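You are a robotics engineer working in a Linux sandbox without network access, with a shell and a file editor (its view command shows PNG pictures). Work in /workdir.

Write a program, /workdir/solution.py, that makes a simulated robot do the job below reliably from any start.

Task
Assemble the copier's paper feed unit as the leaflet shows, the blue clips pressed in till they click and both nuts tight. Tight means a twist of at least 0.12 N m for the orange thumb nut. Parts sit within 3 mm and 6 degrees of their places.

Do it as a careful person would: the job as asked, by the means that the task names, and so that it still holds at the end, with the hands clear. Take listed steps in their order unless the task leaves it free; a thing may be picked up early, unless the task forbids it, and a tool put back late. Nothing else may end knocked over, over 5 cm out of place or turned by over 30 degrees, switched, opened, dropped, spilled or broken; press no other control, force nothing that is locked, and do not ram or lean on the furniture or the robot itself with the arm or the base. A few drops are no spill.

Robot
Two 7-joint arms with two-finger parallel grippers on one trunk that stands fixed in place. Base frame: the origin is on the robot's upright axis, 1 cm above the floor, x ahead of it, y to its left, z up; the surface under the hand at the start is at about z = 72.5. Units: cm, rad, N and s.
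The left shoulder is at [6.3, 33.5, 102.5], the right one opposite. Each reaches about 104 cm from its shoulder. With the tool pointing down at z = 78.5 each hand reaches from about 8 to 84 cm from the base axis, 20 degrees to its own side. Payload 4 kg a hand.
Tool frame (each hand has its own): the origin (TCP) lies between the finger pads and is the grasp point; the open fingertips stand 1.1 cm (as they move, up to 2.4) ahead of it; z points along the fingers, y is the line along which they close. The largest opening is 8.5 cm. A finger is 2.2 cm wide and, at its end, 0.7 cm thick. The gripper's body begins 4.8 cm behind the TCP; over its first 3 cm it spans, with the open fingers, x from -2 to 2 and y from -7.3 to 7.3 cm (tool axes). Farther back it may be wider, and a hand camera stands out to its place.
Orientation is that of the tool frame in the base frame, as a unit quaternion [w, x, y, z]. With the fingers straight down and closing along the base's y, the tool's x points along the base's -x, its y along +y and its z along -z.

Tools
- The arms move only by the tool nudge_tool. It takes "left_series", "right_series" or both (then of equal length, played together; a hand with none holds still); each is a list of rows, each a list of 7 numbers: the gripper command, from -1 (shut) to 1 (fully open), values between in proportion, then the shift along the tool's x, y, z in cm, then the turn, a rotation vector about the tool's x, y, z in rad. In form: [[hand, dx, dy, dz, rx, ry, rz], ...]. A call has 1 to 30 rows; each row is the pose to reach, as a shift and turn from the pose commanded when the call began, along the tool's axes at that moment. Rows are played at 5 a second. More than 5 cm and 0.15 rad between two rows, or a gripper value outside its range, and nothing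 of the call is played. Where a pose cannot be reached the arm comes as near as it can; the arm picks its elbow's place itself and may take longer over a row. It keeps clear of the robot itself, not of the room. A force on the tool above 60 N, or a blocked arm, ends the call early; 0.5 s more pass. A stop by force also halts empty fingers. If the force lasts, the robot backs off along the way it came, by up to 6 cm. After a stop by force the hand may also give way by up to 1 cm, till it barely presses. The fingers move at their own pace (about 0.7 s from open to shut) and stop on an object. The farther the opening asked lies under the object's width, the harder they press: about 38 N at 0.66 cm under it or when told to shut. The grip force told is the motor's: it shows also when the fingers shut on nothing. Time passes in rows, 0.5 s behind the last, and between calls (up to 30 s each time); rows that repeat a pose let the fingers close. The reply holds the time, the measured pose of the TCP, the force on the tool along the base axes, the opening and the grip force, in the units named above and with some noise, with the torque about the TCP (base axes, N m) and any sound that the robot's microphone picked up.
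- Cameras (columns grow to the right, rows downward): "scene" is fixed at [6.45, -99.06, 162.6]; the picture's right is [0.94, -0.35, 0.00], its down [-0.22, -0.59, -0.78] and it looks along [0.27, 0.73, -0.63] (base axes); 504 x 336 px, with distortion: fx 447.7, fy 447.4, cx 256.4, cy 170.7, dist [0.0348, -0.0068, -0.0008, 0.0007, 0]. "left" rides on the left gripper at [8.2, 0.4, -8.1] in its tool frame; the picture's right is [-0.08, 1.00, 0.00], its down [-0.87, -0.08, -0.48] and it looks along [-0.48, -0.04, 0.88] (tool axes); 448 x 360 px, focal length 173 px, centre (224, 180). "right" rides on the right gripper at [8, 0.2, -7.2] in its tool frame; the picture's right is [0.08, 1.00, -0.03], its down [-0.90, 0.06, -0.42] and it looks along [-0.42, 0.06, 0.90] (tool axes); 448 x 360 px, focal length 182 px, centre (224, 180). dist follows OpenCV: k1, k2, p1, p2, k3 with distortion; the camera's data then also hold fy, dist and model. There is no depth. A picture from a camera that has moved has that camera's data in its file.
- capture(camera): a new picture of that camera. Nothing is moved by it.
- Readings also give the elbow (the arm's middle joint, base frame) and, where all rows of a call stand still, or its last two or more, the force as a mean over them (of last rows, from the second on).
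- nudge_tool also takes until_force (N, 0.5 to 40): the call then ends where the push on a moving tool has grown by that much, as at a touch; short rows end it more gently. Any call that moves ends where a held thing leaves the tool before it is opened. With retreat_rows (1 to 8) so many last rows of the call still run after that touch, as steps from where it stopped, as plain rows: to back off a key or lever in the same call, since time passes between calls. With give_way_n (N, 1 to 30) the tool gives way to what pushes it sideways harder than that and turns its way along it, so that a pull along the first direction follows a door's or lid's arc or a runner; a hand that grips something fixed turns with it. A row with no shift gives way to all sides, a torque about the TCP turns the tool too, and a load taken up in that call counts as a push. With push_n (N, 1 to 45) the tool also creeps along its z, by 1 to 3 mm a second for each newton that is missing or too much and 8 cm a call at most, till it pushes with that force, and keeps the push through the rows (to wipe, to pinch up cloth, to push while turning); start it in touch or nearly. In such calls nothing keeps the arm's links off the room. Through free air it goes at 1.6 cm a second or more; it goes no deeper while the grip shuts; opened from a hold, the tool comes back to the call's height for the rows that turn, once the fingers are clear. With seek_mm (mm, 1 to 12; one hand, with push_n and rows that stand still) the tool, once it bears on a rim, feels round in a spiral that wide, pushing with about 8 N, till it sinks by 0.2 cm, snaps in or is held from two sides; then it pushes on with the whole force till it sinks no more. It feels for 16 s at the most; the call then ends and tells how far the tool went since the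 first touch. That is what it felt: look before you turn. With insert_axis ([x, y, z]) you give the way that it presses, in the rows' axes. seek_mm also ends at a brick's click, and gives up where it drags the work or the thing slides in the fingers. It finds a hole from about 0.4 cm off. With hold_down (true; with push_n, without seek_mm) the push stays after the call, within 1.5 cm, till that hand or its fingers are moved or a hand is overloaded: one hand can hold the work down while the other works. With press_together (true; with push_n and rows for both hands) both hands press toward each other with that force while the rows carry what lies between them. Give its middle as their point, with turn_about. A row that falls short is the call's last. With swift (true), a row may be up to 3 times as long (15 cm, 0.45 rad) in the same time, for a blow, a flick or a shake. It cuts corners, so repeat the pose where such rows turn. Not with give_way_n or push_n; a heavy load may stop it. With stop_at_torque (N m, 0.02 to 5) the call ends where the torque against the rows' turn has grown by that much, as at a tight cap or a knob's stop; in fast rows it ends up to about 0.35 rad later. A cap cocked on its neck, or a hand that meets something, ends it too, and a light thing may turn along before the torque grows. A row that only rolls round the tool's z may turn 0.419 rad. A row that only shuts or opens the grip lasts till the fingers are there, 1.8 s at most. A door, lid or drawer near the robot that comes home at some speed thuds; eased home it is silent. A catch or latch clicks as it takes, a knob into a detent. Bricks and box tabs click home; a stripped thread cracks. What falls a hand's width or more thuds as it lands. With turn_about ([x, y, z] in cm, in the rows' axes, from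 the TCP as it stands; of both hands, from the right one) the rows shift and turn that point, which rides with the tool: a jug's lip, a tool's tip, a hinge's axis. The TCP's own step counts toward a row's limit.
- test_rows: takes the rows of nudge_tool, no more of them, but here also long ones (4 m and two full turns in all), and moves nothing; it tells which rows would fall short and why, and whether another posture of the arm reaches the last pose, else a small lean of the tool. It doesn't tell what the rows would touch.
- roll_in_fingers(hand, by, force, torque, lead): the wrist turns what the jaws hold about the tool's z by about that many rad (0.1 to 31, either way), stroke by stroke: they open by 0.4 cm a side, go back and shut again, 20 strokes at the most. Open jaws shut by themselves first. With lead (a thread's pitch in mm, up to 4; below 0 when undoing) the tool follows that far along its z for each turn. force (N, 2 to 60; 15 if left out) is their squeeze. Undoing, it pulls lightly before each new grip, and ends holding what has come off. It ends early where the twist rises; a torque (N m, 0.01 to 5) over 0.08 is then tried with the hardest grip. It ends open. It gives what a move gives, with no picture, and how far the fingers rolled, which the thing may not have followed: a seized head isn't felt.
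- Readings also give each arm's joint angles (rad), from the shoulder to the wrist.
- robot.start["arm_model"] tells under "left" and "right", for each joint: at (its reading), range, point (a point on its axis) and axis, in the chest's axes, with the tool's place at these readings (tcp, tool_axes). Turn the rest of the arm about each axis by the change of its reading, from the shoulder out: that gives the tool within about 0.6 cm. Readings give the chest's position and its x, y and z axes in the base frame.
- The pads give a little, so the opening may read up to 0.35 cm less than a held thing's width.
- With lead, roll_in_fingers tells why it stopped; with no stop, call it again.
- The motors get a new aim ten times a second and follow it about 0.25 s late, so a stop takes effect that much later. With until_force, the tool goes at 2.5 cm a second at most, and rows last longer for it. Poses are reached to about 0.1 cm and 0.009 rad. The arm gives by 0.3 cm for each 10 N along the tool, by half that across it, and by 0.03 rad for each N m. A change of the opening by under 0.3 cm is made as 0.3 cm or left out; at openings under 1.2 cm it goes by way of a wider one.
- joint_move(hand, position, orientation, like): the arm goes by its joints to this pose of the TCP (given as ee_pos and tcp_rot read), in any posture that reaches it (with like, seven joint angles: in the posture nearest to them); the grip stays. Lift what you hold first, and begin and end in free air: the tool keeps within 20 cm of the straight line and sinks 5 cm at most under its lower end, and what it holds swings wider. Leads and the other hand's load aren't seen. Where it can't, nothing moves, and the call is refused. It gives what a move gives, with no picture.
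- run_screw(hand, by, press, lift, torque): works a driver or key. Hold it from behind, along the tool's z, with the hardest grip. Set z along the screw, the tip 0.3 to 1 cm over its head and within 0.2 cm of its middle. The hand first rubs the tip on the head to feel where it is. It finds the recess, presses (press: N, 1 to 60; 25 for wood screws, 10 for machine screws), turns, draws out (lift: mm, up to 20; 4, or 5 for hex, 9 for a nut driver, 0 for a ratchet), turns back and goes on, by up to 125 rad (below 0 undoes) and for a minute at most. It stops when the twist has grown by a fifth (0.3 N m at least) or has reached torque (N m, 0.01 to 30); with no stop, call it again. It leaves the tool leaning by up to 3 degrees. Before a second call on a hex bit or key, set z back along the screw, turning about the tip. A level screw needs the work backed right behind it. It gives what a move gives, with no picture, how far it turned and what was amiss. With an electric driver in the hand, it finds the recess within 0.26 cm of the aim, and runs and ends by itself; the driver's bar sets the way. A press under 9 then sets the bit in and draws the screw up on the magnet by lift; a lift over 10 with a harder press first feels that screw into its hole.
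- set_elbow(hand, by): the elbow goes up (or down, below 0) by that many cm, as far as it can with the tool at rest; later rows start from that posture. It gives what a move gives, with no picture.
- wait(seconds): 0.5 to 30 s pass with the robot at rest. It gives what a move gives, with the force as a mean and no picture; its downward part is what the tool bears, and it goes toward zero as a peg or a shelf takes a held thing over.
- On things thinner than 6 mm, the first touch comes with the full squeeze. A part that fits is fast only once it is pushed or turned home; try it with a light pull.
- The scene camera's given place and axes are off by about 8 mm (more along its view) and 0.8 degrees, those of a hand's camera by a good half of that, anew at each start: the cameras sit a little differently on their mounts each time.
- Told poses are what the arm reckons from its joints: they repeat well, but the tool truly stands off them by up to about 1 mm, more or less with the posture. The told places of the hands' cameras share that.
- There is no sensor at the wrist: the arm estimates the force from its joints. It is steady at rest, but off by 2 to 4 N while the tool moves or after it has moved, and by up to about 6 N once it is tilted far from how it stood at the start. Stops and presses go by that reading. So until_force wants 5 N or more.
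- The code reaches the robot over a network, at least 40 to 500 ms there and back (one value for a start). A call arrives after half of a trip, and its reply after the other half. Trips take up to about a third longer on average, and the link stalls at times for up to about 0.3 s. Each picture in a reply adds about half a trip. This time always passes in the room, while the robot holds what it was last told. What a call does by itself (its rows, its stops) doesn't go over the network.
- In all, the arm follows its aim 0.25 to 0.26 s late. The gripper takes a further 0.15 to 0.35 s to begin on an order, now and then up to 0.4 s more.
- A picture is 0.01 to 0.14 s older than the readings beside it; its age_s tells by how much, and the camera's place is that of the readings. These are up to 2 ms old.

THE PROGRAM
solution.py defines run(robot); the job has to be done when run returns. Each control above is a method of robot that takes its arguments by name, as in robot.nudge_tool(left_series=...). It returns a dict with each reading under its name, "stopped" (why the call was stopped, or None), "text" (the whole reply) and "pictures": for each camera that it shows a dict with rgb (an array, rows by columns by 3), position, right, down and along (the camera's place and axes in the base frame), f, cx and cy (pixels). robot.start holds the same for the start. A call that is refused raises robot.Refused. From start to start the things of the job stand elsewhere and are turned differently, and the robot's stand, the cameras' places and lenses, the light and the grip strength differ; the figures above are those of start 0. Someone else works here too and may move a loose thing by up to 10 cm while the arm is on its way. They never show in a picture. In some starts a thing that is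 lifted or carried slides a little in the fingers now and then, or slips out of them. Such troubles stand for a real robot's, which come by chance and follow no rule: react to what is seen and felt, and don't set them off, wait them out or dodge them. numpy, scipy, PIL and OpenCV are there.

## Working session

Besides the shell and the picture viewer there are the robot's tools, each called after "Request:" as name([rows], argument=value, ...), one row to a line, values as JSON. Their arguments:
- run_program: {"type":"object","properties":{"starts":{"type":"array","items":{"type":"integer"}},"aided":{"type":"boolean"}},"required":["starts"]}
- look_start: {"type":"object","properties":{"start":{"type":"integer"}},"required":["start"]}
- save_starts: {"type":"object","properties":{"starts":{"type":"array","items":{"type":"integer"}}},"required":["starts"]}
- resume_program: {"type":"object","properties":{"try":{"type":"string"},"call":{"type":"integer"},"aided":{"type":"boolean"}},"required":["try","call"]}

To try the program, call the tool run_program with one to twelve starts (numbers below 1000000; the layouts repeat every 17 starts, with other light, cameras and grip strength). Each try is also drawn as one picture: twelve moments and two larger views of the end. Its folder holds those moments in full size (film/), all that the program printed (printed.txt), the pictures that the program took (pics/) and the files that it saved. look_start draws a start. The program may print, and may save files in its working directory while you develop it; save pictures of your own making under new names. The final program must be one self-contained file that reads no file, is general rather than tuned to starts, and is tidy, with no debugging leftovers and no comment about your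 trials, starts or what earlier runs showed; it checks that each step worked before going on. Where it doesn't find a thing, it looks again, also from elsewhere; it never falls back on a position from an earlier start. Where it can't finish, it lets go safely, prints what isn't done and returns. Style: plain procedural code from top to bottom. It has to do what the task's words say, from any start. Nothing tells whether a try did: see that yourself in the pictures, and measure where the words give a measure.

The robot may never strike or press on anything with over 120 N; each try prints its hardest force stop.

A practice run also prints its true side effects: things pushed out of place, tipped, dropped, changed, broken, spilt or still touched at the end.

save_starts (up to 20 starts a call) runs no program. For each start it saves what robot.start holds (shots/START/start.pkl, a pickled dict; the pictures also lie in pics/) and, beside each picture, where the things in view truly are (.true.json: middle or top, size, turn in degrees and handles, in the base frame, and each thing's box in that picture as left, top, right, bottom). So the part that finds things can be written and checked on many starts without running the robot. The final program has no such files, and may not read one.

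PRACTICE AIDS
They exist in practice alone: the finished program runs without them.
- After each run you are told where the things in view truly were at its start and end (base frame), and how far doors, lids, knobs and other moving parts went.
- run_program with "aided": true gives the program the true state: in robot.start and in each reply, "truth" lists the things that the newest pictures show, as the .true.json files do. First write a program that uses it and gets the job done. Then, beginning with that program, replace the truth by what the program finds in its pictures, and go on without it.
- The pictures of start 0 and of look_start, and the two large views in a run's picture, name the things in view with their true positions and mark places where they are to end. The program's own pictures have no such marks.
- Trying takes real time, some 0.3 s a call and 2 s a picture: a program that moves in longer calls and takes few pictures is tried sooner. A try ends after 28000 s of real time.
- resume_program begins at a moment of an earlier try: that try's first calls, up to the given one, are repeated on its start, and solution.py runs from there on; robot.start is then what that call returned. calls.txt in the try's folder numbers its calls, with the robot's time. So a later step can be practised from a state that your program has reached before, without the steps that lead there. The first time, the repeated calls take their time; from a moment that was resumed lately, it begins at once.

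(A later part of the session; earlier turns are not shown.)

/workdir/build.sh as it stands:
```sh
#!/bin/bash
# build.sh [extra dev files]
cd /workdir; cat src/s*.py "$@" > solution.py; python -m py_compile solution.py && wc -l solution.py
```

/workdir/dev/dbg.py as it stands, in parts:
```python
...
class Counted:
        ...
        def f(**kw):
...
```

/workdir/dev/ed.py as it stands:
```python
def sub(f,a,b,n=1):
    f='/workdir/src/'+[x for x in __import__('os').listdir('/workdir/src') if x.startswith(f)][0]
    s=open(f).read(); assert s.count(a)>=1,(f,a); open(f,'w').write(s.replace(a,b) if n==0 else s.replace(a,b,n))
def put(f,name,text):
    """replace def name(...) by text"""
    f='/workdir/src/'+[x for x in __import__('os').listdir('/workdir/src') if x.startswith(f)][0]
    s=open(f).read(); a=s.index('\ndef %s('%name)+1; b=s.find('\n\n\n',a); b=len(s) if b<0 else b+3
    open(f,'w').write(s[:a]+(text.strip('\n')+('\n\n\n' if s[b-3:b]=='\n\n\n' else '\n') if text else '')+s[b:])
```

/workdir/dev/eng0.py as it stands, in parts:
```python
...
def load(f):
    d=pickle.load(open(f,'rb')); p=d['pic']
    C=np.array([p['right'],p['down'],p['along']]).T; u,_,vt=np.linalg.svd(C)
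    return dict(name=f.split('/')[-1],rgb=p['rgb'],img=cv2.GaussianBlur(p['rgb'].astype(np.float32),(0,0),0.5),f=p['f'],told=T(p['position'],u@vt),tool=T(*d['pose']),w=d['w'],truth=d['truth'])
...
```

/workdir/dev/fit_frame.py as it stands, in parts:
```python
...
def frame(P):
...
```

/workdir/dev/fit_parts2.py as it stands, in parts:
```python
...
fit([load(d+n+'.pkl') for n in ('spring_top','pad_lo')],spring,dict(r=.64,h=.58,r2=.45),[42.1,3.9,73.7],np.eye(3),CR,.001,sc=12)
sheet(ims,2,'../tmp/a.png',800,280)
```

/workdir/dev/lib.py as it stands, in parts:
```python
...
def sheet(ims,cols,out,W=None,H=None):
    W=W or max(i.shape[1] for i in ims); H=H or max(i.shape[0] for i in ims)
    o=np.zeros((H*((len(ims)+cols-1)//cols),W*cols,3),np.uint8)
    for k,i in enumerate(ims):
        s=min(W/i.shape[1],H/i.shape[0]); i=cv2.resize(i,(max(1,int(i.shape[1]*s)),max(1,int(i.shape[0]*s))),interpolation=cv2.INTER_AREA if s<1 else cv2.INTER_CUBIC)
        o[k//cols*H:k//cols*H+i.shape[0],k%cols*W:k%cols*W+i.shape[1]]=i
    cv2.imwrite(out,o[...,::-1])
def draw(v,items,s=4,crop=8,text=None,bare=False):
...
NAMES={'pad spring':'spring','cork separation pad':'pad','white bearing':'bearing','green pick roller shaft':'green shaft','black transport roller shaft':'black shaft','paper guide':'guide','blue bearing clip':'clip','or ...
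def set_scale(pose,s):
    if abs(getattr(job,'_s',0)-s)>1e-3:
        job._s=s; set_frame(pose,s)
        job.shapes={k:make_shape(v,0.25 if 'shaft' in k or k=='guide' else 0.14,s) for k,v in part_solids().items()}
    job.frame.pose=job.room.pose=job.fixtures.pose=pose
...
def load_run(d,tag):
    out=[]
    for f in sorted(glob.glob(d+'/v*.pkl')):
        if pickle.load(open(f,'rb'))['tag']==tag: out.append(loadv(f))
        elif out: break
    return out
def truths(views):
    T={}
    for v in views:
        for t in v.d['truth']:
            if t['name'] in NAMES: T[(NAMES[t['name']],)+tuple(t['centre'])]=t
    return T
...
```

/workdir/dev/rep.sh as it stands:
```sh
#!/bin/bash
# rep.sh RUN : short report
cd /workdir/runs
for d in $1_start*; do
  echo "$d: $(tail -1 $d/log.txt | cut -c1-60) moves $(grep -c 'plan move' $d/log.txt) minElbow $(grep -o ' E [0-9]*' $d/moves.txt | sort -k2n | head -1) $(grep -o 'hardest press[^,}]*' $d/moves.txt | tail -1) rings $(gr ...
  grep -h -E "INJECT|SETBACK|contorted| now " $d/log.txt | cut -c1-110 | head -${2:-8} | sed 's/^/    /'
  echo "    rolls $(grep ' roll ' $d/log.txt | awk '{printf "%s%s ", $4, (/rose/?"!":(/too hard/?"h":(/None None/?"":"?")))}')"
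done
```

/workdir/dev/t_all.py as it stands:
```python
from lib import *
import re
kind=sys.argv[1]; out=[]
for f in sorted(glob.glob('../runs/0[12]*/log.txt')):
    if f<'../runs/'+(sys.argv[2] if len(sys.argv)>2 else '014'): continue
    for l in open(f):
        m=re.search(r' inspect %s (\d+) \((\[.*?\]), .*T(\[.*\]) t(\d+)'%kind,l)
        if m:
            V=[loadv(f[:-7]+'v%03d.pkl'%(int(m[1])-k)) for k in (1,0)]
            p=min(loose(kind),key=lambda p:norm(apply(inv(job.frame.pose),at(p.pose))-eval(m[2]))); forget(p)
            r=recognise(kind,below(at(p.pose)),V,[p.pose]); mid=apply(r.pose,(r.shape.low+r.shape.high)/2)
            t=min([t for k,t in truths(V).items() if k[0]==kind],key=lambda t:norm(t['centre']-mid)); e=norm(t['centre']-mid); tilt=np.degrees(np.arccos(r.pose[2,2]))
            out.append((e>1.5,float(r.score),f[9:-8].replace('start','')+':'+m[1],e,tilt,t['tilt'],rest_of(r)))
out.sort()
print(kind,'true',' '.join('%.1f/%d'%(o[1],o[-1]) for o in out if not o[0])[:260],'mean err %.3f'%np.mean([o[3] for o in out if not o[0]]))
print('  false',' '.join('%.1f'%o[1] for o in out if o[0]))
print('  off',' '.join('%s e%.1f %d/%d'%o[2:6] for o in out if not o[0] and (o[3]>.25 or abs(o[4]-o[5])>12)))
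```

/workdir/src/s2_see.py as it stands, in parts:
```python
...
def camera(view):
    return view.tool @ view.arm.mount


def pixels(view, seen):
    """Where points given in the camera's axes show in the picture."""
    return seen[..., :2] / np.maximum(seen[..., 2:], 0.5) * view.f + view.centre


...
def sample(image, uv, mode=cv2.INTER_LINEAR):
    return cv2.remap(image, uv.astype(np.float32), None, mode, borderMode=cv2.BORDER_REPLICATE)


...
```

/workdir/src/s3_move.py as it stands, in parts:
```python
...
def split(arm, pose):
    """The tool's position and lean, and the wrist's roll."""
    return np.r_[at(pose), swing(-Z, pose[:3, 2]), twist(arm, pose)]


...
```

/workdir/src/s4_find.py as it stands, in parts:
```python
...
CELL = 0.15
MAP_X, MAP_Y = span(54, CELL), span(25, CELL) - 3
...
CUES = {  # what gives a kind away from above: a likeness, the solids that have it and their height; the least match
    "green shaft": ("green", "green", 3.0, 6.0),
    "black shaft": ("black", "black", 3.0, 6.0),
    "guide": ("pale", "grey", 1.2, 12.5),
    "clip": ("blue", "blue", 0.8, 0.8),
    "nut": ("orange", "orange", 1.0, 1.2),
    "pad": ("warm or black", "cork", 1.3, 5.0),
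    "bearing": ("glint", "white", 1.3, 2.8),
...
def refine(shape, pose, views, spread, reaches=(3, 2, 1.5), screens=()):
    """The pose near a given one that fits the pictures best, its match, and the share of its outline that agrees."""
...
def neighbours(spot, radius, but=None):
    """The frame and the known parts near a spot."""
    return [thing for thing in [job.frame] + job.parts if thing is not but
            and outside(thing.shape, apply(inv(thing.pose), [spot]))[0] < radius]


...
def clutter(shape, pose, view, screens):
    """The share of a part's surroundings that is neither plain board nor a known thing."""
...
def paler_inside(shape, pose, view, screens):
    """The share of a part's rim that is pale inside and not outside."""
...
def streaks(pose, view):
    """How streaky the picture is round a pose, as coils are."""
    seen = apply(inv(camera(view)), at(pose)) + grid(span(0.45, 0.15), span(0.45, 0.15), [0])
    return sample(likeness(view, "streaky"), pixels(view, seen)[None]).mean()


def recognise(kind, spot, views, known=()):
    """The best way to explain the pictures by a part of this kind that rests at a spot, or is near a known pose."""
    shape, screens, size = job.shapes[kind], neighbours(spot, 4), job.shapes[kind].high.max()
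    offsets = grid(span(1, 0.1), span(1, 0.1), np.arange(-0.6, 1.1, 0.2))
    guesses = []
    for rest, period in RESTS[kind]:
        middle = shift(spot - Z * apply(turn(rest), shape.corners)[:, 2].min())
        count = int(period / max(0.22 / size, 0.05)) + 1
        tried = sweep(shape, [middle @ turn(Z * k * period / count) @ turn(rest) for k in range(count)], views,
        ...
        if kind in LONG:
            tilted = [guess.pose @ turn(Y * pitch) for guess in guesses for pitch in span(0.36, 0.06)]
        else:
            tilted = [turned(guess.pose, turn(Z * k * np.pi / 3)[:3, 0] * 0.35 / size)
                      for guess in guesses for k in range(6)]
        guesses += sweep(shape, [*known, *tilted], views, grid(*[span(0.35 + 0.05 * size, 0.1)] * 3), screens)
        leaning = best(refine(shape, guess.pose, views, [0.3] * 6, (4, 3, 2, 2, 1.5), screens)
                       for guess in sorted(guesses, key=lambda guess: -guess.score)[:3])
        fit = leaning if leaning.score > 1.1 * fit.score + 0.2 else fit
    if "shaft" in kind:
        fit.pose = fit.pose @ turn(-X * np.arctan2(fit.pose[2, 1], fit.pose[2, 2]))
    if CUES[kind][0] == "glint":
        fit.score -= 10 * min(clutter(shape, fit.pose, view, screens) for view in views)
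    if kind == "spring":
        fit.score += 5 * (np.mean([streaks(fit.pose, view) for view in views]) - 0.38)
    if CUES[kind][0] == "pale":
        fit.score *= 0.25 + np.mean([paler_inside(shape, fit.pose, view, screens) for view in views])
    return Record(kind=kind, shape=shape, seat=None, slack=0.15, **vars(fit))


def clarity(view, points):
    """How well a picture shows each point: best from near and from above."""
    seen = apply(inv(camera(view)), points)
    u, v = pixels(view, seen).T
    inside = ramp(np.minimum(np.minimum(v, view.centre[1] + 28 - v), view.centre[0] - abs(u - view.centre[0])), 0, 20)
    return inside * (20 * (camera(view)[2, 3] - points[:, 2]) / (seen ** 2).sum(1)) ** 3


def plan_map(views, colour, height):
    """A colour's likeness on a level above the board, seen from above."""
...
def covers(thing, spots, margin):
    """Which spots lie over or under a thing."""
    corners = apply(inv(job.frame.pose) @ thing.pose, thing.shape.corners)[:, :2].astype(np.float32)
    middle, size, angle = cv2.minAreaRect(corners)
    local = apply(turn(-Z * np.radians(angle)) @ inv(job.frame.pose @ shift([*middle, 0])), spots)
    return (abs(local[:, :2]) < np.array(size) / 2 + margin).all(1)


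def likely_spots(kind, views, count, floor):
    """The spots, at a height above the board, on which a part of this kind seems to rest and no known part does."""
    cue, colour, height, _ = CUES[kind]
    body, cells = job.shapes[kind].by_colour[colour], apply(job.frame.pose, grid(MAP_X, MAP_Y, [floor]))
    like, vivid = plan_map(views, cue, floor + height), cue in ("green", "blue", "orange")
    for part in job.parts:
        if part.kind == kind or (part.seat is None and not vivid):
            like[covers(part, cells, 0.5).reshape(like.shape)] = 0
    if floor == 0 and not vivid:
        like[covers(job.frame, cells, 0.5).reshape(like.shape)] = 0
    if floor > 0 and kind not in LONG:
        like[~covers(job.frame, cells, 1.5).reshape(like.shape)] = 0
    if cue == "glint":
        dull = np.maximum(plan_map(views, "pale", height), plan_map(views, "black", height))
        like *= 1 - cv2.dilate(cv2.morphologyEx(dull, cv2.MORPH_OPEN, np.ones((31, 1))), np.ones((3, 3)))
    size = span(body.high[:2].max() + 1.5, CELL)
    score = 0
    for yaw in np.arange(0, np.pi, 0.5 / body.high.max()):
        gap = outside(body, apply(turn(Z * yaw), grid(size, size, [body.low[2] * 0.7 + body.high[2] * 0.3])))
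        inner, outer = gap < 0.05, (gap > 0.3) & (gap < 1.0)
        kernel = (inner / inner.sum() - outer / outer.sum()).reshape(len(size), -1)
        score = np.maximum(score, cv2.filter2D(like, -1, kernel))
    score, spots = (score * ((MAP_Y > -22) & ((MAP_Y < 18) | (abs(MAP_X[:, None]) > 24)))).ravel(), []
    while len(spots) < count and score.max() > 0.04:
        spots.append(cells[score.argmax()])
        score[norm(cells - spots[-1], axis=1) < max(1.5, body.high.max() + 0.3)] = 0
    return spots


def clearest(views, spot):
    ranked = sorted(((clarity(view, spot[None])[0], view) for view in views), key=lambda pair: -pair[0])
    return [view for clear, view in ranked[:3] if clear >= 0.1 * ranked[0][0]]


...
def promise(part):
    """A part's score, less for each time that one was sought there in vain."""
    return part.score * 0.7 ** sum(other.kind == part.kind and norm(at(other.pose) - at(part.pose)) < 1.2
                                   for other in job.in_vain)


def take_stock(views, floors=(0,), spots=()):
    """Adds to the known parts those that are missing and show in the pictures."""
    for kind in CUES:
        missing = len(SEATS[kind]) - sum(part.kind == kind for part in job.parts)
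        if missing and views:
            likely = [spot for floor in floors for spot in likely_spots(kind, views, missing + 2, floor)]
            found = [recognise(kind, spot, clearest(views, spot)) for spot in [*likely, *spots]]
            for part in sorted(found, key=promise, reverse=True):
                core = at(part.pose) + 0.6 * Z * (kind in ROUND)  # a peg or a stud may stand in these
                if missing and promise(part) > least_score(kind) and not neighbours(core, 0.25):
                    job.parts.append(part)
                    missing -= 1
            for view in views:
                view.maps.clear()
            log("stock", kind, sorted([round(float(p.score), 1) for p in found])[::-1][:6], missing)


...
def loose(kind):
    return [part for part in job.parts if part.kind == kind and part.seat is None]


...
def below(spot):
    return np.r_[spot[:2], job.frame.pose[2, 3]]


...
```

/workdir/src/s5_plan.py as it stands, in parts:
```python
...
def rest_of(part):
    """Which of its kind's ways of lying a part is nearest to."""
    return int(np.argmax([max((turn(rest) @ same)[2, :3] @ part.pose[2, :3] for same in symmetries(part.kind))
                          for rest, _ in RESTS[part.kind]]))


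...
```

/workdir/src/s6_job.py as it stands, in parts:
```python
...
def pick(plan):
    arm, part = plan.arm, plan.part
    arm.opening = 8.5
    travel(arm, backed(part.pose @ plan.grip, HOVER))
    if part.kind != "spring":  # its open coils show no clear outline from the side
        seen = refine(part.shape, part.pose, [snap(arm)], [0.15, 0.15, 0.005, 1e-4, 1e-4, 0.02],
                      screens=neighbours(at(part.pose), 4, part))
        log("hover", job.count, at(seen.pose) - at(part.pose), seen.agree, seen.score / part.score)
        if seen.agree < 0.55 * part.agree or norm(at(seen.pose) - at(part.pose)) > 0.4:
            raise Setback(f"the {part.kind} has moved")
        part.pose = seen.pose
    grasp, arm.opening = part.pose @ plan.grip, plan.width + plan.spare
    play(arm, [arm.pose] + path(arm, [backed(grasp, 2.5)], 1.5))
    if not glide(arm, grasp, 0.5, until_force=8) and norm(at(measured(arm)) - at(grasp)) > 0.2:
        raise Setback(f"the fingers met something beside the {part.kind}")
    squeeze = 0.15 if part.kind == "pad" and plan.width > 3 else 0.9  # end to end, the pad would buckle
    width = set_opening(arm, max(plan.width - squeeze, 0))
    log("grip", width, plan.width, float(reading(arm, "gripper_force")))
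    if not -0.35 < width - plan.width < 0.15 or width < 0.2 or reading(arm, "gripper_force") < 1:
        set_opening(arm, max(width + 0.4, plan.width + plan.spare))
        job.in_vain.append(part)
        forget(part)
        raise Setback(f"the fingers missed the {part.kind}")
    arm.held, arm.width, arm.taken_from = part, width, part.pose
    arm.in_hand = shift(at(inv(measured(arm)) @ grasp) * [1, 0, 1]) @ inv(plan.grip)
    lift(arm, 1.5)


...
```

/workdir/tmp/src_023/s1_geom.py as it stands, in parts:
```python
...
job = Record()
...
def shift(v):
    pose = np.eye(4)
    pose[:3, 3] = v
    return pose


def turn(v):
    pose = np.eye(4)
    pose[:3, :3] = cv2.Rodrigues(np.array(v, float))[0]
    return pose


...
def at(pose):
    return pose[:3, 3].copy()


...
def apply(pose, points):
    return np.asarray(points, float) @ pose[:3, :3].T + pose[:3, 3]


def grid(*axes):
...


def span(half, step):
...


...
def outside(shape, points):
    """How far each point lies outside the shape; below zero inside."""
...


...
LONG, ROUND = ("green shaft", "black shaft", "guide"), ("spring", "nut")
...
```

```bash
cd /workdir; dev/rep.sh 024 16 | grep -v -E "slipped|no hand" | cut -c1-90; cd runs; grep -E "inspect|plan|grip" 024_start114/log.txt | tail -n +7 | cut -c1-120|head -24;  grep -E "inspect|plan|grip" 024_start111/log.txt | tail -3| cut -c1-120
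```

```text
024_start102: 1650 c856 END [] moves 9 minElbow  E 98  rings 10 slid 0
    153 c117 INJECT spring 0 9
    497 c354 INJECT green shaft 10 14
    571 c405 INJECT black shaft 5 10
    680 c477 INJECT clip 0 21
    850 c586 INJECT clip 1 11
    rolls 14.66 30.19 39.83! 39.85! 14.66 30.37 39.11! 39.13! 
024_start104: 2031 c970 END [] moves 11 minElbow  E 97  rings 4 slid 0
    183 c116 INJECT spring 12 21
    311 c187 SETBACK the fingers missed the pad
    351 c214 SETBACK the fingers missed the pad
    390 c240 SETBACK the fingers missed the pad
    539 c334 INJECT bearing 1 7
    617 c377 SETBACK the bearing is not where it was
    787 c477 INJECT green shaft 13 21
    874 c529 INJECT black shaft 7 11
    1335 c785 INJECT guide 4 11
    1674 c876 INJECT nut 6 12
    rolls 14.49 30.19 37.16! 37.18! 14.66 30.19 37.7! 37.72! 
024_start105: 1792 c1063 END [] moves 8 minElbow  E 99  rings 23 slid 0
    163 c136 INJECT pad 0 4
    351 c272 SETBACK the bearing did not go in
    376 c293 INJECT bearing 4 8
    438 c341 SETBACK the bearing is not where it was
    527 c422 INJECT bearing 0 4
    596 c477 INJECT green shaft 9 14
    660 c520 INJECT refind
    783 c633 INJECT clip 9 14
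    827 c664 SETBACK the clip has moved
    874 c697 INJECT clip 3 10
    rolls 14.31 30.02 37.35! 37.52! 14.14 26.7 36.81! 36.95! 
024_start108: 1694 c1004 END [] moves 12 minElbow  E 112  rings 8 slid 1
    154 c132 INJECT pad 0 4
    659 c494 INJECT clip 3 21
    724 c531 INJECT clip 0 21
    989 c739 INJECT guide 0 10
    1063 c792 INJECT nut 0 6
    1330 c855 SETBACK the nut is not where it was
    rolls 14.66 27.23 39.79 41.03! 41.05! 14.14 26.7 41.29! 41.31! 
024_start111: 1279 c772 END ['clip', 'guide', 'nut'] moves 8 minElbow  E 92  rings 3 slid 
    182 c117 INJECT spring 1 8
    481 c290 INJECT green shaft 8 21
    540 c328 INJECT refind
    678 c421 INJECT black shaft 4 10
    1144 c679 INJECT clip 10 21
    1189 c707 INJECT clip 11 21
    rolls 
024_start114: 1020 c707 END ['pad', 'bearing', 'green shaft', 'black shaft moves 7 minElbo
    158 c116 INJECT spring 4 17
    187 c138 SETBACK the spring is not where it was
    254 c186 INJECT pad 0 4
    291 c214 SETBACK the fingers missed the pad
    322 c240 SETBACK the fingers missed the pad
    424 c310 SETBACK the fingers missed the pad
    627 c451 SETBACK the fingers missed the pad
    732 c521 SETBACK the fingers missed the pad
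    874 c617 SETBACK the fingers missed the pad
    rolls 
220 c163 grip 1.2 1.28 30.0
241 c179 inspect pad 54 ([3.85, -10.61, 1.01], 0, 0, 15.4, 0.64, 'T[0.0, 0.0, 0.1] t0')
241 c180 plan fit right [ 0.    -0.     2.007] [ 0.    -0.     0.     0.875] [-0.     0.     0.     0.912]
252 c185 grip 1.73 1.74 30.3
279 c207 inspect pad 61 ([2.45, -7.37, 0.25], 0, 0, 15.5, 0.68, 'T[-0.1, 0.0, 0.1] t0')
279 c208 plan move pad right 3.86 [ 0.    -0.     2.062] [-0.    -0.     0.    -0.706] [ 44.495 -11.163  76.49    0.    
290 c213 grip 3.48 3.86 5.4
310 c233 inspect pad 68 ([2.49, -7.41, 0.25], 0, 0, 15.8, 0.68, 'T[-0.0, 0.0, 0.1] t0')
310 c234 plan move pad right 3.86 [0.    0.    2.062] [-0.    -0.     0.    -0.707] [ 44.495 -11.163  76.49    0.      0
320 c239 grip 3.48 3.86 4.5
412 c303 inspect pad 89 ([2.53, -7.41, 0.26], 0, 0, 15.6, 0.71, 'T[-0.0, -0.0, 0.1] t0')
412 c304 plan move pad right 3.86 [-0.     0.     2.062] [-0.    -0.     0.    -0.709] [ 44.495 -11.163  76.49   -0.    
422 c309 grip 3.48 3.86 4.6
512 c373 inspect pad 110 ([2.48, -7.42, 0.28], 0, 0, 15.7, 0.68, 'T[-0.0, 0.0, 0.1] t0')
512 c374 plan move pad right 3.86 [-0.    -0.     2.062] [ 0.    -0.     0.    -0.715] [ 44.495 -11.163  76.49   -0.    
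522 c379 grip 3.84 3.86 16.5
615 c444 inspect pad 131 ([2.06, -7.42, 0.24], 0, 0, 15.6, 0.69, 'T[-0.1, 0.0, 0.1] t0')
615 c445 plan move pad right 3.86 [0.    0.    2.062] [-0.    -0.     0.    -0.726] [ 44.495 -11.163  76.49    0.      0
625 c450 grip 3.48 3.86 4.8
720 c514 inspect pad 152 ([2.08, -7.39, 0.28], 0, 0, 16.0, 0.7, 'T[-0.1, 0.0, 0.1] t0')
720 c515 plan move pad right 3.86 [-0.    -0.     2.062] [ 0.    -0.     0.    -0.729] [ 44.495 -11.163  76.49   -0.    
730 c520 grip 3.48 3.86 4.9
863 c610 inspect pad 181 ([1.85, -4.85, 2.74], 1, 88, 5.6, 0.41, 'T[-2.6, -0.1, -2.4] t0')
863 c611 plan move pad right 3.86 [-0.     0.     2.019] [-0.102  0.251  0.    -0.614] [ 55.054 -21.254  76.944   0.29  
1255 c756 inspect clip 191 ([11.26, 15.96, 0.03], 1, 96, 7.5, 0.65, 'T[-0.1, -0.1, -0.0] t96')
1263 c763 inspect clip 193 ([11.28, 15.95, -0.01], 1, 96, 7.5, 0.68, 'T[-0.0, -0.1, 0.0] t96')
1272 c770 inspect clip 195 ([11.28, 15.94, -0.01], 1, 96, 7.9, 0.71, 'T[-0.0, -0.1, 0.0] t96')
```

```bash
cd /workdir/runs; awk '$1>=255 && $1<=450' 024_start104/log.txt | grep -E "inspect|plan|grip|sits" | cut -c1-110; grep -E "^(21[1-4]|37[7-9]|38[0-3]) " 024_start114/moves.txt | cut -c1-110; awk '$1>=520 && $1<=545' 024_start114/log.txt | cut -c1-120; echo; awk '$1>=290 && $1<=352' 024_start105/log.txt | grep -v "ring 0.[12]" | cut -c1-150;  echo; awk '$1>=812 && $1<=827' 024_start105/log.txt | grep -v "stock" | cut -c1-150
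```

```text
258 c158 inspect spring 46 ([-9.75, -10.85, 0.56], 0, 0, 4.5, 0.61, 'T[0.0, 0.0, 0.0] t0')
258 c159 plan fit left [ 0.    -0.     2.054] [ 0.     0.    -0.     1.448] [ 0.     0.    -0.     0.885]
270 c163 grip 1.27 1.31 56.3
285 c173 sits spring 49 [-0.013 -0.057 -0.046] 2.06 0.85 T[-0.0, -0.1, -0.0] t0
297 c180 inspect pad 51 ([9.0, 16.74, 0.27], 0, 0, 5.9, 0.33, 'T[-27.6, 4.9, 0.8] t0')
297 c181 plan move pad right 3.95 [-0.    -0.     2.278] [ 0.001 -0.25   0.    -0.433] [60.492 -5.118 76.199 -
309 c186 grip 3.84 3.95 0.1
337 c207 inspect pad 58 ([-14.93, 15.62, 0.95], 1, 101, 5.4, 0.45, 'T[-26.3, -19.0, 0.2] t0')
337 c208 plan move pad left 3.95 [ 0.3  -0.    1.83] [ 0.117 -0.005  0.    -0.313] [38.621  9.158 76.322  0.16
349 c213 grip 3.84 3.95 0.0
377 c233 inspect pad 65 ([-2.21, 15.2, 0.17], 1, 107, 6.1, 0.47, 'T[-26.0, -6.3, 0.9] t0')
377 c234 plan move pad left 3.95 [ 0.3  -0.    2.18] [-0.018 -0.     0.    -0.497] [61.004  2.8   76.585 -0.29
388 c239 grip 3.84 3.95 0.0
211 286.0 r nudge 3  [ 2.44 -7.46  4.75] F [0.4, -0.4, 0.8] w 4.84 0.1 q [0.6, 0.8, 0.0, 1.7, -0.0, 0.7, -0.7]
212 287.8 r nudge 5 {'until_force': 8} [ 2.46 -7.37  2.32] F [0.7, 0.0, 0.6] w 4.84 0.0 q [0.6, 0.8, 0.0, 1.7,
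213 289.6 r nudge 2  [ 2.46 -7.37  2.36] F [0.6, -0.4, 0.9] w 3.48 5.4 q [0.6, 0.8, 0.0, 1.7, -0.0, 0.7, -0.7]
214 291.2 r nudge 2  [ 2.46 -7.37  2.36] F [0.5, -0.1, 0.1] w 4.88 0.0 q [0.6, 0.8, 0.0, 1.7, -0.0, 0.7, -0.7]
377 518.5 r nudge 3  [ 2.38 -7.45  4.85] F [0.2, 0.0, -0.1] w 4.84 0.2 q [0.6, 0.8, -0.0, 1.7, 0.0, 0.7, -0.7]
378 520.5 r nudge 6 {'until_force': 8} [ 2.33 -7.41  2.38] F [-1.0, -0.2, 0.3] w 4.84 0.1 q [0.6, 0.8, -0.0, 1
379 522.0 r nudge 2  [ 2.32 -7.4   2.43] F [-1.0, -0.1, 0.8] w 3.84 16.5 q [0.6, 0.8, -0.0, 1.7, 0.0, 0.7, -0.
380 523.3 r nudge 4 {'until_force': 9} [ 2.34 -7.44  3.42] F [0.7, -0.5, -1.9] w 2.81 0.1 q [0.6, 0.8, -0.0, 1
381 524.8 r nudge 2  [ 2.35 -7.44  3.42] F [1.0, -0.4, -1.8] w 4.39 0.1 q [0.6, 0.8, -0.0, 1.7, 0.0, 0.7, -0.7
382 526.4 r nudge 4  [ 2.37 -7.47  6.41] F [0.9, 0.5, -1.3] w 4.39 0.1 q [0.6, 0.7, -0.0, 1.6, 0.0, 0.8, -0.7]
383 529.7 r nudge 12  [48.87 -7.69 25.44] F [0.0, 1.0, -1.9] w 4.39 0.0 q [-0.4, 0.3, 0.1, 1.7, -0.0, 1.2, 0.4
522 c379 grip 3.84 3.86 16.5
523 c380 SETBACK the pad slipped
526 c382 == pad cpu 111

291 c230 lowered [ 0.071  0.016 -0.008]
294 c233 sits bearing 64 [ 0.069 -0.005 -0.057] 2.21 0.81 T[0.2, -0.0, 0.1] t0
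294 c233 == bearing cpu 43
297 c239 inspect bearing 66 ([35.96, 3.0, 0.57], 0, 0, 6.5, 0.72, 'T[0.1, -0.0, 0.4] t0')
297 c240 plan fit right [-0.     0.     2.057] [-0.    -0.     0.     0.409] [-0.    -0.     0.    -0.425]
299 c242 hover 67 [-0.092 -0.063  0.   ] 0.83 0.71
304 c245 grip 1.47 1.47 75.7
308 c248 hold 68 ([-0.03, -0.01, -0.02], 0.0, 3.0, 0.65) ([-0.0, -0.0, -0.09], 0.02, 3.3, 0.76)  T[0.2, -0.0, 0.3] t0
308 c248 frame [-0.049  0.144 -0.054  0.003 -0.     0.   ] [0.656]
309 c250 hold 69 ([-0.01, -0.01, -0.02], 0.0, 3.2, 0.73) ([0.0, -0.0, -0.04], 0.02, 3.5, 0.77)  T[0.3, -0.1, 0.3] t0
309 c250 frame [-0.086  0.113 -0.052  0.002  0.    -0.002] [0.638]
312 c252 lowered [ 0.053 -0.001  2.136]
315 c253 ring 0.06 [0.013 0.009 2.126] [-2.4 -0.8  4.7]
330 c261 hold 70 ([-0.01, -0.0, -0.01], 0.0, 3.2, 0.75) ([0.0, -0.0, -0.01], 0.01, 3.4, 0.74)  T[0.2, -0.1, 0.3] t0
330 c261 frame [-0.129  0.108 -0.077  0.003  0.    -0.003] [0.67]
331 c263 hold 71 ([0.0, -0.0, -0.0], 0.0, 3.5, 0.78) ([0.0, -0.0, 0.0], 0.01, 3.6, 0.81)  T[0.2, -0.1, 0.3] t0
331 c263 frame [-0.124  0.098 -0.049  0.003  0.    -0.005] [0.624]
334 c265 lowered [0.014 0.033 2.131]
337 c266 ring 0.06 [0.004 0.033 2.121] [-1.8 -2.9  4.7]
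351 c272 SETBACK the bearing did not go in

814 c653 lowered [0.03  0.026 0.103]
817 c655 == clip cpu 111
822 c661 inspect clip 176 ([10.64, -12.74, 0.6], 1, 96, 8.0, 0.67, 'T[0.1, 0.0, 0.1] t96')
822 c662 plan move clip right 1.72 [-0.226 -0.     2.997] [-0.7   -0.016  0.     0.902] [ 45.349 -15.004  77.448   0.98   -0.      0.      1.83 ]
827 c664 hover 177 [ 0.082 -0.423  0.001] 0.76 0.62
827 c664 SETBACK the clip has moved
```

```bash
cd /workdir/dev; grep "stock pad" ../runs/024_start104/log.txt | head -5; for k in bearing clip; do python t_all.py $k 021 | cut -c1-400 | sed 's/true \(.\{50\}\).*mean/\1 mean/' & done; wait; cat > e_.py <<'EOF'
from ed import *
sub('s4','''def recognise(kind''','''def grounded(shape, fit, views, screens):
    """The fit with the part standing on the board or the frame, if it nearly does."""
    foot = np.r_[at(fit.pose)[:2], apply(fit.pose, shape.corners)[:, 2].min()]
    gap = min(outside(thing.shape, apply(inv(thing.pose), [foot]))[0] for thing in (job.room, job.frame))
    if not -0.55 < gap < 0.4:
        return fit
    return refine(shape, shift(-Z * gap) @ fit.pose, views, [0.3, 0.3, 0.005, 1e-4, 1e-4, 0.2], screens=screens)


def recognise(kind''')
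sub('s4','''        fit = leaning if leaning.score > 1.1 * fit.score + 0.2 else fit
''','''        fit = leaning if leaning.score > 1.1 * fit.score + 0.2 else fit
    if kind not in LONG:
        fit = grounded(shape, fit, views, screens)
''')
EOF
python e_.py;  for k in bearing clip; do python t_all.py $k 021 | cut -c1-400 | sed 's/true \(.\{50\}\).*mean/\1 mean/' & done; wait
```

```text
134 c104 stock pad [6.6, 5.2, 1.2] 0
323 c200 stock pad [6.6, 6.1, 5.9] 0
366 c227 stock pad [4.6, 4.5, 4.0] 0
454 c296 stock pad [12.9, 6.9, 2.0] 0
bearing 3.5/0 3.8/0 4.0/1 4.5/0 4.6/0 4.6/0 4.8/0 5.0/0 5. mean err 0.103
  false 0.6 1.0 1.9 2.1 2.5 3.1
  off 24_108:71 e0.3 0/0 24_105:66 e0.4 0/0 24_105:74 e0.3 0/0 23_5:48 e0.3 0/0
clip 0.7/0 4.7/0 5.1/1 5.1/1 5.3/1 5.8/1 6.0/1 6.2/1 6. mean err 0.122
  false -2.9
  off 24_105:195 e0.3 0/0 23_5:99 e0.3 0/0 23_5:136 e0.3 96/96 23_5:140 e0.3 0/0 23_5:95 e0.3 96/96 24_108:101 e0.3 0/0 24_105:183 e0.4 0/0 23_7:151 e0.3 179/180 24_108:129 e0.3 96/96 24_108:106 e0.3 96/96
bearing 3.6/0 3.8/0 4.0/1 4.2/0 4.2/0 4.5/0 4.6/0 4.8/0 4. mean err 0.099
  false 0.6 0.7 0.9 1.0 2.5 3.1
  off 
clip 0.7/0 4.6/0 5.0/1 5.2/1 5.5/1 5.7/1 5.9/1 6.0/1 6. mean err 0.116
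  false -2.9
  off 24_105:195 e0.3 0/0 24_108:101 e0.3 0/0
```

```bash
cd /workdir/dev; grep -H "inspect clip" ../runs/02*/log.txt | grep -E ", 0\.[0-9], 0\.[0-9]*, 'T" | cut -c1-130; cat > t_pm.py <<'EOF'
from lib import *
V=load_run(sys.argv[1],'survey'); ims=[]
for c in ('warm','black'):
    m=plan_map(V,c,1.3); ims.append(np.repeat((m.T[::-1]*255).astype(np.uint8)[...,None],3,2))
sheet(ims,1,'../tmp/a.png')
T=[t for k,t in truths(V).items() if k[0]=='pad'][0]; print(apply(inv(job.frame.pose),T['centre']))
for v in clearest(V,np.array(T['centre'])): print(v.arm.name,v.arm.balance,sample(v.image,pixels(v,apply(inv(camera(v)),[T['centre']]))[None]))
EOF
python t_pm.py ../runs/024_start104
```

```text
../runs/024_start105/log.txt:958 c755 inspect clip 195 ([10.07, -13.96, 1.35], 0, 0, 0.7, 0.27, 'T[0.8, -6.8, -0.3] t0')
[  3.922 -10.848   1.105]
right [0.884 1.003 1.148] [[[225.244 244.073 163.477]]]
left [1.024 1.004 0.973] [[[166.003 127.518  84.215]]]
right [0.884 1.003 1.148] [[[225.338 201.611 126.277]]]
```

View /workdir/tmp/a.png

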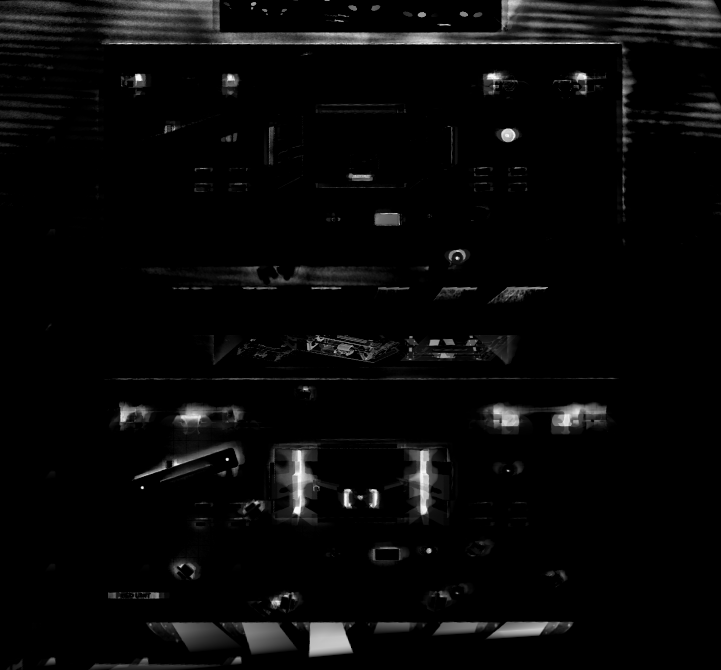

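```bash
cd /workdir/dev; cat > e_.py <<'EOF'
from ed import *
put('s4','likely_spots','''
def likely_spots(kind, cue, views, count, floor):
    """The spots, at a height above the board, on which a part of this kind seems to rest and no known part does."""
    _, colour, height, _ = CUES[kind]
    body, cells = job.shapes[kind].by_colour[colour], apply(job.frame.pose, grid(MAP_X, MAP_Y, [floor]))
    like, vivid = plan_map(views, cue, floor + height), cue in ("green", "blue", "orange")
    for part in job.parts:
        if part.kind == kind or (part.seat is None and not vivid):
            like[covers(part, cells, 0.5).reshape(like.shape)] = 0
    if floor == 0 and not vivid:
        like[covers(job.frame, cells, 0.5).reshape(like.shape)] = 0
    if floor > 0 and kind not in LONG:
        like[~covers(job.frame, cells, 1.5).reshape(like.shape)] = 0
    if cue == "glint":
        dull = plan_map(views, "pale or black", height)
        like *= 1 - cv2.dilate(cv2.morphologyEx(dull, cv2.MORPH_OPEN, np.ones((31, 1))), np.ones((3, 3)))
    size = span(body.high[:2].max() + 1.5, CELL)
    score, spots = 0, []
    for yaw in np.arange(0, np.pi, 0.5 / body.high.max()):
        gap = outside(body, apply(turn(Z * yaw), grid(size, size, [body.low[2] * 0.7 + body.high[2] * 0.3])))
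        inner, outer = gap < 0.05, (gap > 0.3) & (gap < 1.0)
        kernel = (inner / inner.sum() - outer / outer.sum()).reshape(len(size), -1)
        score = np.maximum(score, cv2.filter2D(like, -1, kernel).ravel())
    x, y = grid(abs(MAP_X), MAP_Y).T / job.scale
    score *= np.where((x < 39) & (y > -18) & (y < 14.5), 1, 0.35 * ((y > -23) & ((y < 19) | (x > 25))))
    while len(spots) < count and score.max() > 0.04:
        spots.append(cells[score.argmax()])
        score[norm(cells - spots[-1], axis=1) < max(1.5, body.high.max() + 0.3)] = 0
    return spots
''')
sub('s4','''            likely = [spot for floor in floors for spot in likely_spots(kind, views, missing + 2, floor)]
''','''            likely = [spot for cue, floor in product(CUES[kind][0].split(" or "), floors)
                      for spot in likely_spots(kind, cue, views, missing + (2 if kind in LONG else 3), floor)]
''')
sub('s4','"cork", 1.3, 5.0)','"cork", 1.3, 6.5)')
sub('s6','''    squeeze = 0.15 if part.kind == "pad" and plan.width > 3 else 0.9  # end to end, the pad would buckle
''','''    squeeze, dent = (0.15, 1.0) if part.kind == "pad" and plan.width > 3 else (0.9, 0.35)  # end to end, the pad bows
''')
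sub('s6','if not -0.35 < width - plan.width','if not -dent < width - plan.width')
EOF
python e_.py; cat > t_stock.py <<'EOF'
from lib import *
import lib
def lg(*a): S[a[1]]=a[2]
lib.log=lg
for d in sys.argv[1:]:
    V=load_run(d,'survey'); T=truths(V); job.parts=[]; t=time.time(); S={}
    take_stock(V)
    bad=[]
    for p in job.parts:
        mid=apply(p.pose,(p.shape.low+p.shape.high)/2)
        ts=[t_ for k,t_ in T.items() if k[0]==p.kind]
        e=min([norm(t_['centre']-mid) for t_ in ts],default=99)
        if e>0.4 or p.score<1.4*CUES[p.kind][3]: bad.append('%s e%.1f s%.1f'%(p.kind,e,p.score))
    print(d[9:].replace('start',''),len(job.parts),'%.0fs'%(time.time()-t),*bad,end=' | ',flush=True)
EOF
(python t_stock.py ../runs/017* ../runs/018* ../runs/024* > /tmp/o1 &  python t_stock.py ../runs/021* ../runs/015* ../runs/023* >/tmp/o2; wait); cat /tmp/o1 /tmp/o2
```

```text
Still running in the background as job /tmp/bash_jobs.1000/563b163b2b46 (pid 9352).
```

```bash
cat /tmp/o1 /tmp/o2
```

```text
17_10 15 40s | 17_11 15 43s | 17_12 15 43s bearing e0.1 s3.7 | 17_14 15 41s | 17_16 15 43s | 17_9 15 40s bearing e0.1 s3.9 | 18_0 15 42s | 18_1 14 41s | 18_2 15 43s bearing e0.1 s3.6 | 18_3 15 41s | 18_4 15 39s bearing e0.2 s3.6 bearing e0.2 s3.5 bearing e4.6 s3.0 | 18_5 15 40s | 24_102 15 39s bearing e0.1 s3.5 | 24_104 15 39s | 24_105 15 39s black shaft e0.3 s7.5 | 24_108 15 43s | 24_111 15 41s | 24_114 15 39s | 21_11 15 41s | 21_13 15 40s pad e0.6 s12.2 | 21_15 15 43s | 21_5 15 42s | 21_7 15 42s pad e0.1 s8.9 | 21_8 15 42s | 15_1 14 39s | 15_1001 15 44s | 15_3 15 40s | 15_6 15 42s | 15_7 15 40s | 15_999009 15 40s | 23_11 15 41s | 23_13 15 40s | 23_15 15 41s | 23_5 15 41s guide e0.4 s31.8 | 23_7 15 44s | 23_8 15 42s | 
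```

```bash
cd /workdir/dev; cat > t_miss.py <<'EOF'
from lib import *
import lib
def lg(*a): S[a[1]]=a[2]
lib.log=lg
d=sys.argv[1]
V=load_run(d,'survey'); T=truths(V); job.parts=[]; S={}; take_stock(V); ims=[]
for k,t in T.items():
    c=np.array(t['centre'])
    if min([norm(c-at(p.pose)) for p in loose(k[0])],default=9)>1:
        vs=clearest(V,c); f=recognise(k[0],below(c),vs)
        print(d,k[0],apply(inv(job.frame.pose),c),t['tilt'],S[k[0]],[round(float(clarity(v,c[None])[0]),2) for v in vs],f.score,f.agree,rest_of(f),[clutter(f.shape,f.pose,v,neighbours(c,4)) for v in vs])
        ims+=[draw(v,[(f.shape,f.pose)],6,22) for v in vs]
sheet(ims,3,sys.argv[2],260,260)
EOF
python t_miss.py ../runs/018_start1 ../tmp/a1.png & python t_miss.py ../runs/018_start4 ../tmp/a2.png; wait; grep -h -m8 stock ../runs/018_start[14]/log.txt | grep -E "bear| 1$"; python -c "
import cv2,numpy as np; cv2.imwrite('../tmp/a.png',np.vstack([cv2.imread('../tmp/a%d.png'%k) for k in (1,2)]))"
```

```text
../runs/018_start1 nut [  3.145 -18.708   0.129] 0 [7.1, 0.9, 0.7, 0.4, 0.1] [0.52, 0.33, 0.13] 3.9928771526165194 0.8625173228988343 0 [np.float32(0.0), np.float32(0.0), np.float32(0.0)]
../runs/018_start4 bearing [-30.517 -15.877   0.868] 0 [5.4, 3.6, 3.5, 3.3, 3.0, 2.9] [0.72, 0.43] 3.314014 0.7126671693321164 0 [np.float32(0.15025808), np.float32(0.105714954)]
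95 c103 stock bearing [7.1, 6.4, 6.3, 5.3, 1.5, -0.1] 0
118 c104 stock bearing [5.6, 4.6, 3.4, 3.3, 3.0, 1.1] 0
```

View /workdir/tmp/a.png

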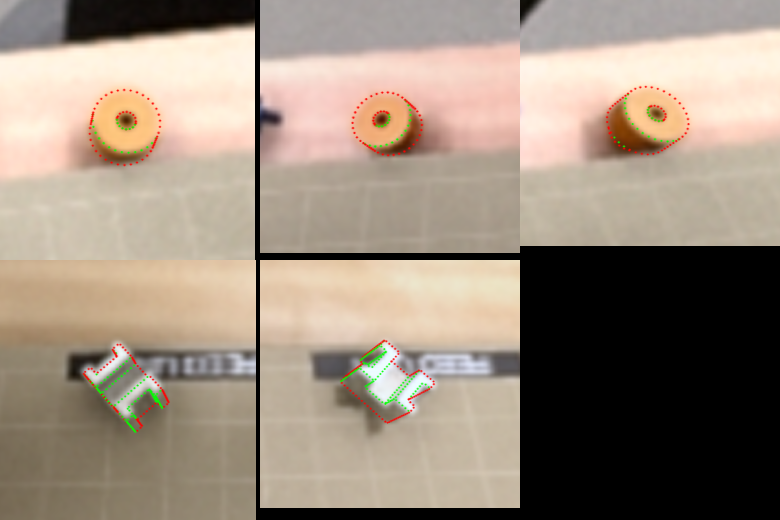

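```bash
cd /workdir/dev; cat > e_.py <<'EOF'
from ed import *
sub('s4','''    score *= np.where((x < 39) & (y > -18) & (y < 14.5), 1, 0.35 * ((y > -23) & ((y < 19) | (x > 25))))
''','''    score *= (y > -23.5) & ((y < 19) | (x > 25))  # neither past the table's edge nor on the leaflet
    score[((x > 39) | (y > 14.5)) & (cue == "warm")] *= 0.35  # the table is about as warm as cork
''')
put('s4','grounded','''
def grounded(shape, pose, views, screens):
    """The pose with the part standing on the board or the frame, if it nearly does."""
    foot = np.r_[at(pose)[:2], apply(pose, shape.corners)[:, 2].min()]
    gap = min(outside(thing.shape, apply(inv(thing.pose), [foot]))[0] for thing in (job.room, job.frame))
    if not -0.55 < gap < 0.4:
        return pose
    return refine(shape, shift(-Z * gap) @ pose, views, [0.3, 0.3, 0.005, 1e-4, 1e-4, 0.2], screens=screens).pose
''')
sub('s4','fit = grounded(shape, fit, views, screens)','fit.pose = grounded(shape, fit.pose, views, screens)')
EOF
python e_.py; python - <<'EOF'
from lib import *
# true foot heights of resting small parts against the room model
out=[]
for d in sorted(glob.glob('../runs/017*')+glob.glob('../runs/018*')+glob.glob('../runs/02[134]*')+glob.glob('../runs/015*')):
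    T={}
    for f in sorted(glob.glob(d+'/v0[1-3]*.pkl')):
        p=pickle.load(open(f,'rb'))
        if p['tag']=='survey':
            fr=p['frame']; T.update({tuple(t['centre']):t for t in p['truth'] if NAMES.get(t['name']) in ('bearing','nut','spring','clip','pad')})
    set_scale(*fr); gs=[]
    for t in T.values():
        foot=apply(inv(job.frame.pose),[[*t['centre'][:2],t['foot_top_z'][0]]]); g=outside(job.room.shape,foot)[0]
        if 'cork' in t['name']: continue
        if abs(g)>.2 or foot[0,2]<-.3: print(d[8:],NAMES[t['name']],(foot[0]/job.scale).round(1),'gap %.2f'%g,t['tilt'])
        gs.append(g)
    out.append(round(float(np.median(gs)),2))
print(out)
EOF
(python t_stock.py ../runs/018_start1 ../runs/024_start104 > /tmp/o1 &  python t_stock.py ../runs/018_start4 ../runs/020_start4 >/tmp/o2; wait); cat /tmp/o1 /tmp/o2
```

```text
015_start1 clip [  9.2 -20.4  -0.7] gap -0.08 96
015_start1 clip [-31.9 -19.3  -0.6] gap 0.02 85
015_start1 nut [  3.3 -19.6  -0.6] gap 0.02 0
015_start1001 clip [-13.5 -20.8  -0.7] gap -0.09 96
015_start3 bearing [-25.6 -20.   -0.6] gap -0.04 0
015_start3 clip [ 23.7 -19.6  -0.7] gap -0.14 96
015_start6 bearing [  0.7 -20.6  -0.6] gap -0.03 0
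015_start6 bearing [-28.3  17.6  -0.6] gap -0.03 0
015_start7 bearing [-25.3 -20.3  -0.6] gap 0.02 0
015_start7 bearing [-14.  -20.8  -0.6] gap 0.02 0
015_start7 clip [-30.6  18.3  -0.7] gap -0.08 96
017_start10 clip [ 28.  -19.5  -0.8] gap -0.15 102
017_start12 clip [ 14.6 -19.4  -0.7] gap -0.14 96
017_start14 clip [ -8.6 -19.8  -0.7] gap -0.06 102
017_start9 clip [ 12.1 -19.5  -0.6] gap -0.03 103
018_start1 clip [  9.2 -20.5  -0.7] gap -0.10 96
018_start1 clip [-32.  -19.3  -0.6] gap 0.00 85
018_start1 nut [  3.3 -19.6  -0.6] gap 0.00 0
018_start2 bearing [-13.9 -19.4  -0.5] gap 0.08 20
018_start3 bearing [-25.5 -20.   -0.6] gap 0.04 0
018_start3 clip [ 23.6 -19.6  -0.7] gap -0.06 96
018_start5 clip [-21.9 -20.5  -0.6] gap -0.03 180
021_start15 clip [-13.3 -20.5  -0.7] gap -0.06 96
021_start5 clip [-21.9 -20.5  -0.7] gap -0.12 180
021_start7 bearing [-25.3 -20.3  -0.6] gap 0.05 0
021_start7 bearing [-14.  -20.8  -0.6] gap 0.05 0
021_start7 clip [-30.5  18.3  -0.7] gap -0.05 96
021_start8 bearing [-12.6 -19.7  -0.6] gap -0.03 0
021_start8 bearing [ -4.2 -20.3  -0.6] gap -0.03 90
023_start15 clip [-13.3 -20.5  -0.6] gap -0.03 96
023_start5 clip [-21.8 -20.4  -0.6] gap 0.04 180
023_start7 bearing [-25.3 -20.3  -0.6] gap 0.04 0
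023_start7 bearing [-14.  -20.8  -0.6] gap 0.04 0
023_start7 clip [-30.6  18.2  -0.7] gap -0.06 96
023_start8 bearing [-12.6 -19.7  -0.6] gap -0.00 0
023_start8 bearing [ -4.1 -20.3  -0.6] gap -0.00 90
024_start104 bearing [-14.  -19.2  -0.5] gap 0.10 20
024_start105 bearing [-25.4 -20.1  -0.5] gap 0.07 0
024_start105 clip [ 23.6 -19.8  -0.6] gap -0.03 96
024_start108 bearing [  0.7 -20.5  -0.6] gap 0.02 0
024_start108 bearing [-28.1  17.6  -0.6] gap 0.02 0
024_start111 clip [ 11.9 -19.6  -0.6] gap -0.01 102
024_start114 clip [ 14.5 -19.7  -0.7] gap -0.06 96
[0.05, 0.03, -0.03, -0.03, 0.02, 0.02, -0.03, 0.08, -0.01, 0.05, 0.02, 0.01, -0.0, 0.03, 0.09, 0.05, -0.03, -0.0, 0.09, 0.08, 0.06, -0.09, 0.05, -0.03, 0.09, 0.1, 0.09, 0.06, 0.04, -0.0, -0.06, 0.1, 0.08, 0.02, 0.04, 0.06]
18_1 15 38s | 24_104 15 40s | 18_4 15 38s bearing e0.1 s3.4 bearing e4.6 s3.0 | 20_4 15 38s | 
```

```bash
cd /workdir/dev; cat > t_b4.py <<'EOF'
from lib import *
import lib; lib.log=lambda *a:0
d=sys.argv[1]; V=load_run(d,'survey'); T=[t for k,t in truths(V).items() if k[0]=='bearing']; job.parts=[]
C=dict(CUES); CUES.pop('bearing'); CUES.pop('spring'); take_stock(V); CUES.update(C)
for s in likely_spots('bearing','glint',V,7,0):
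    vs=clearest(V,s); f=recognise('bearing',s,vs)
    print(d[8:],apply(inv(job.frame.pose),s)[:2].round(1),'e%.1f s%.1f a%.2f'%(min(norm(t['centre']-at(f.pose)) for t in T),f.score,f.agree),rest_of(f),'streak %.2f'%np.mean([streaks(f.pose,v) for v in vs]),'paler %.2f'%np.mean([paler_inside(f.shape,f.pose,v,[]) for v in vs]))
EOF
python t_b4.py ../runs/018_start4 > /tmp/o1 & python t_b4.py ../runs/020_start4 >/tmp/o2; wait; cat /tmp/o1 /tmp/o2
```

```text
018_start4 [  6.6 -16.2] e0.2 s4.6 a0.58 0 streak 0.41 paler 0.60
018_start4 [ -4.1 -16.2] e0.2 s5.6 a0.61 0 streak 0.34 paler 0.56
018_start4 [  0.2 -15.8] e0.1 s3.4 a0.62 0 streak 0.49 paler 0.44
018_start4 [-30.8 -15.8] e0.1 s3.0 a0.72 0 streak 0.38 paler 0.39
018_start4 [-1.5 -6.9] e9.6 s1.1 a0.45 2 streak 0.17 paler 0.07
018_start4 [-35.  -16.5] e4.6 s3.0 a0.54 1 streak 0.29 paler 0.50
018_start4 [ -1.1 -14.7] e0.2 s3.3 a0.60 0 streak 0.49 paler 0.46
020_start4 [  6.6 -16.2] e0.1 s5.0 a0.71 0 streak 0.35 paler 0.54
020_start4 [ -4.  -16.2] e0.2 s6.1 a0.71 0 streak 0.30 paler 0.52
020_start4 [  0.  -15.6] e0.2 s4.5 a0.70 0 streak 0.48 paler 0.47
020_start4 [-30.9 -15.6] e0.1 s4.1 a0.81 0 streak 0.36 paler 0.40
020_start4 [-1.6 -6.9] e9.7 s0.8 a0.44 2 streak 0.19 paler 0.03
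020_start4 [  5.1 -15.8] e0.4 s3.4 a0.56 1 streak 0.33 paler 0.53
020_start4 [-35.1 -16.3] e4.2 s3.6 a0.48 1 streak 0.36 paler 0.49
```

```bash
cd /workdir/dev; cat > e_.py <<'EOF'
from ed import *
sub('s4','sorted(found, key=promise, reverse=True):','sorted(found, key=lambda part: -promise(part) * np.sqrt(part.agree)):')
EOF
python e_.py; cd ..; cp -r src tmp/src_025; ./build.sh dev/dbg.py dev/x8.py
```

```text
1734 solution.py
```

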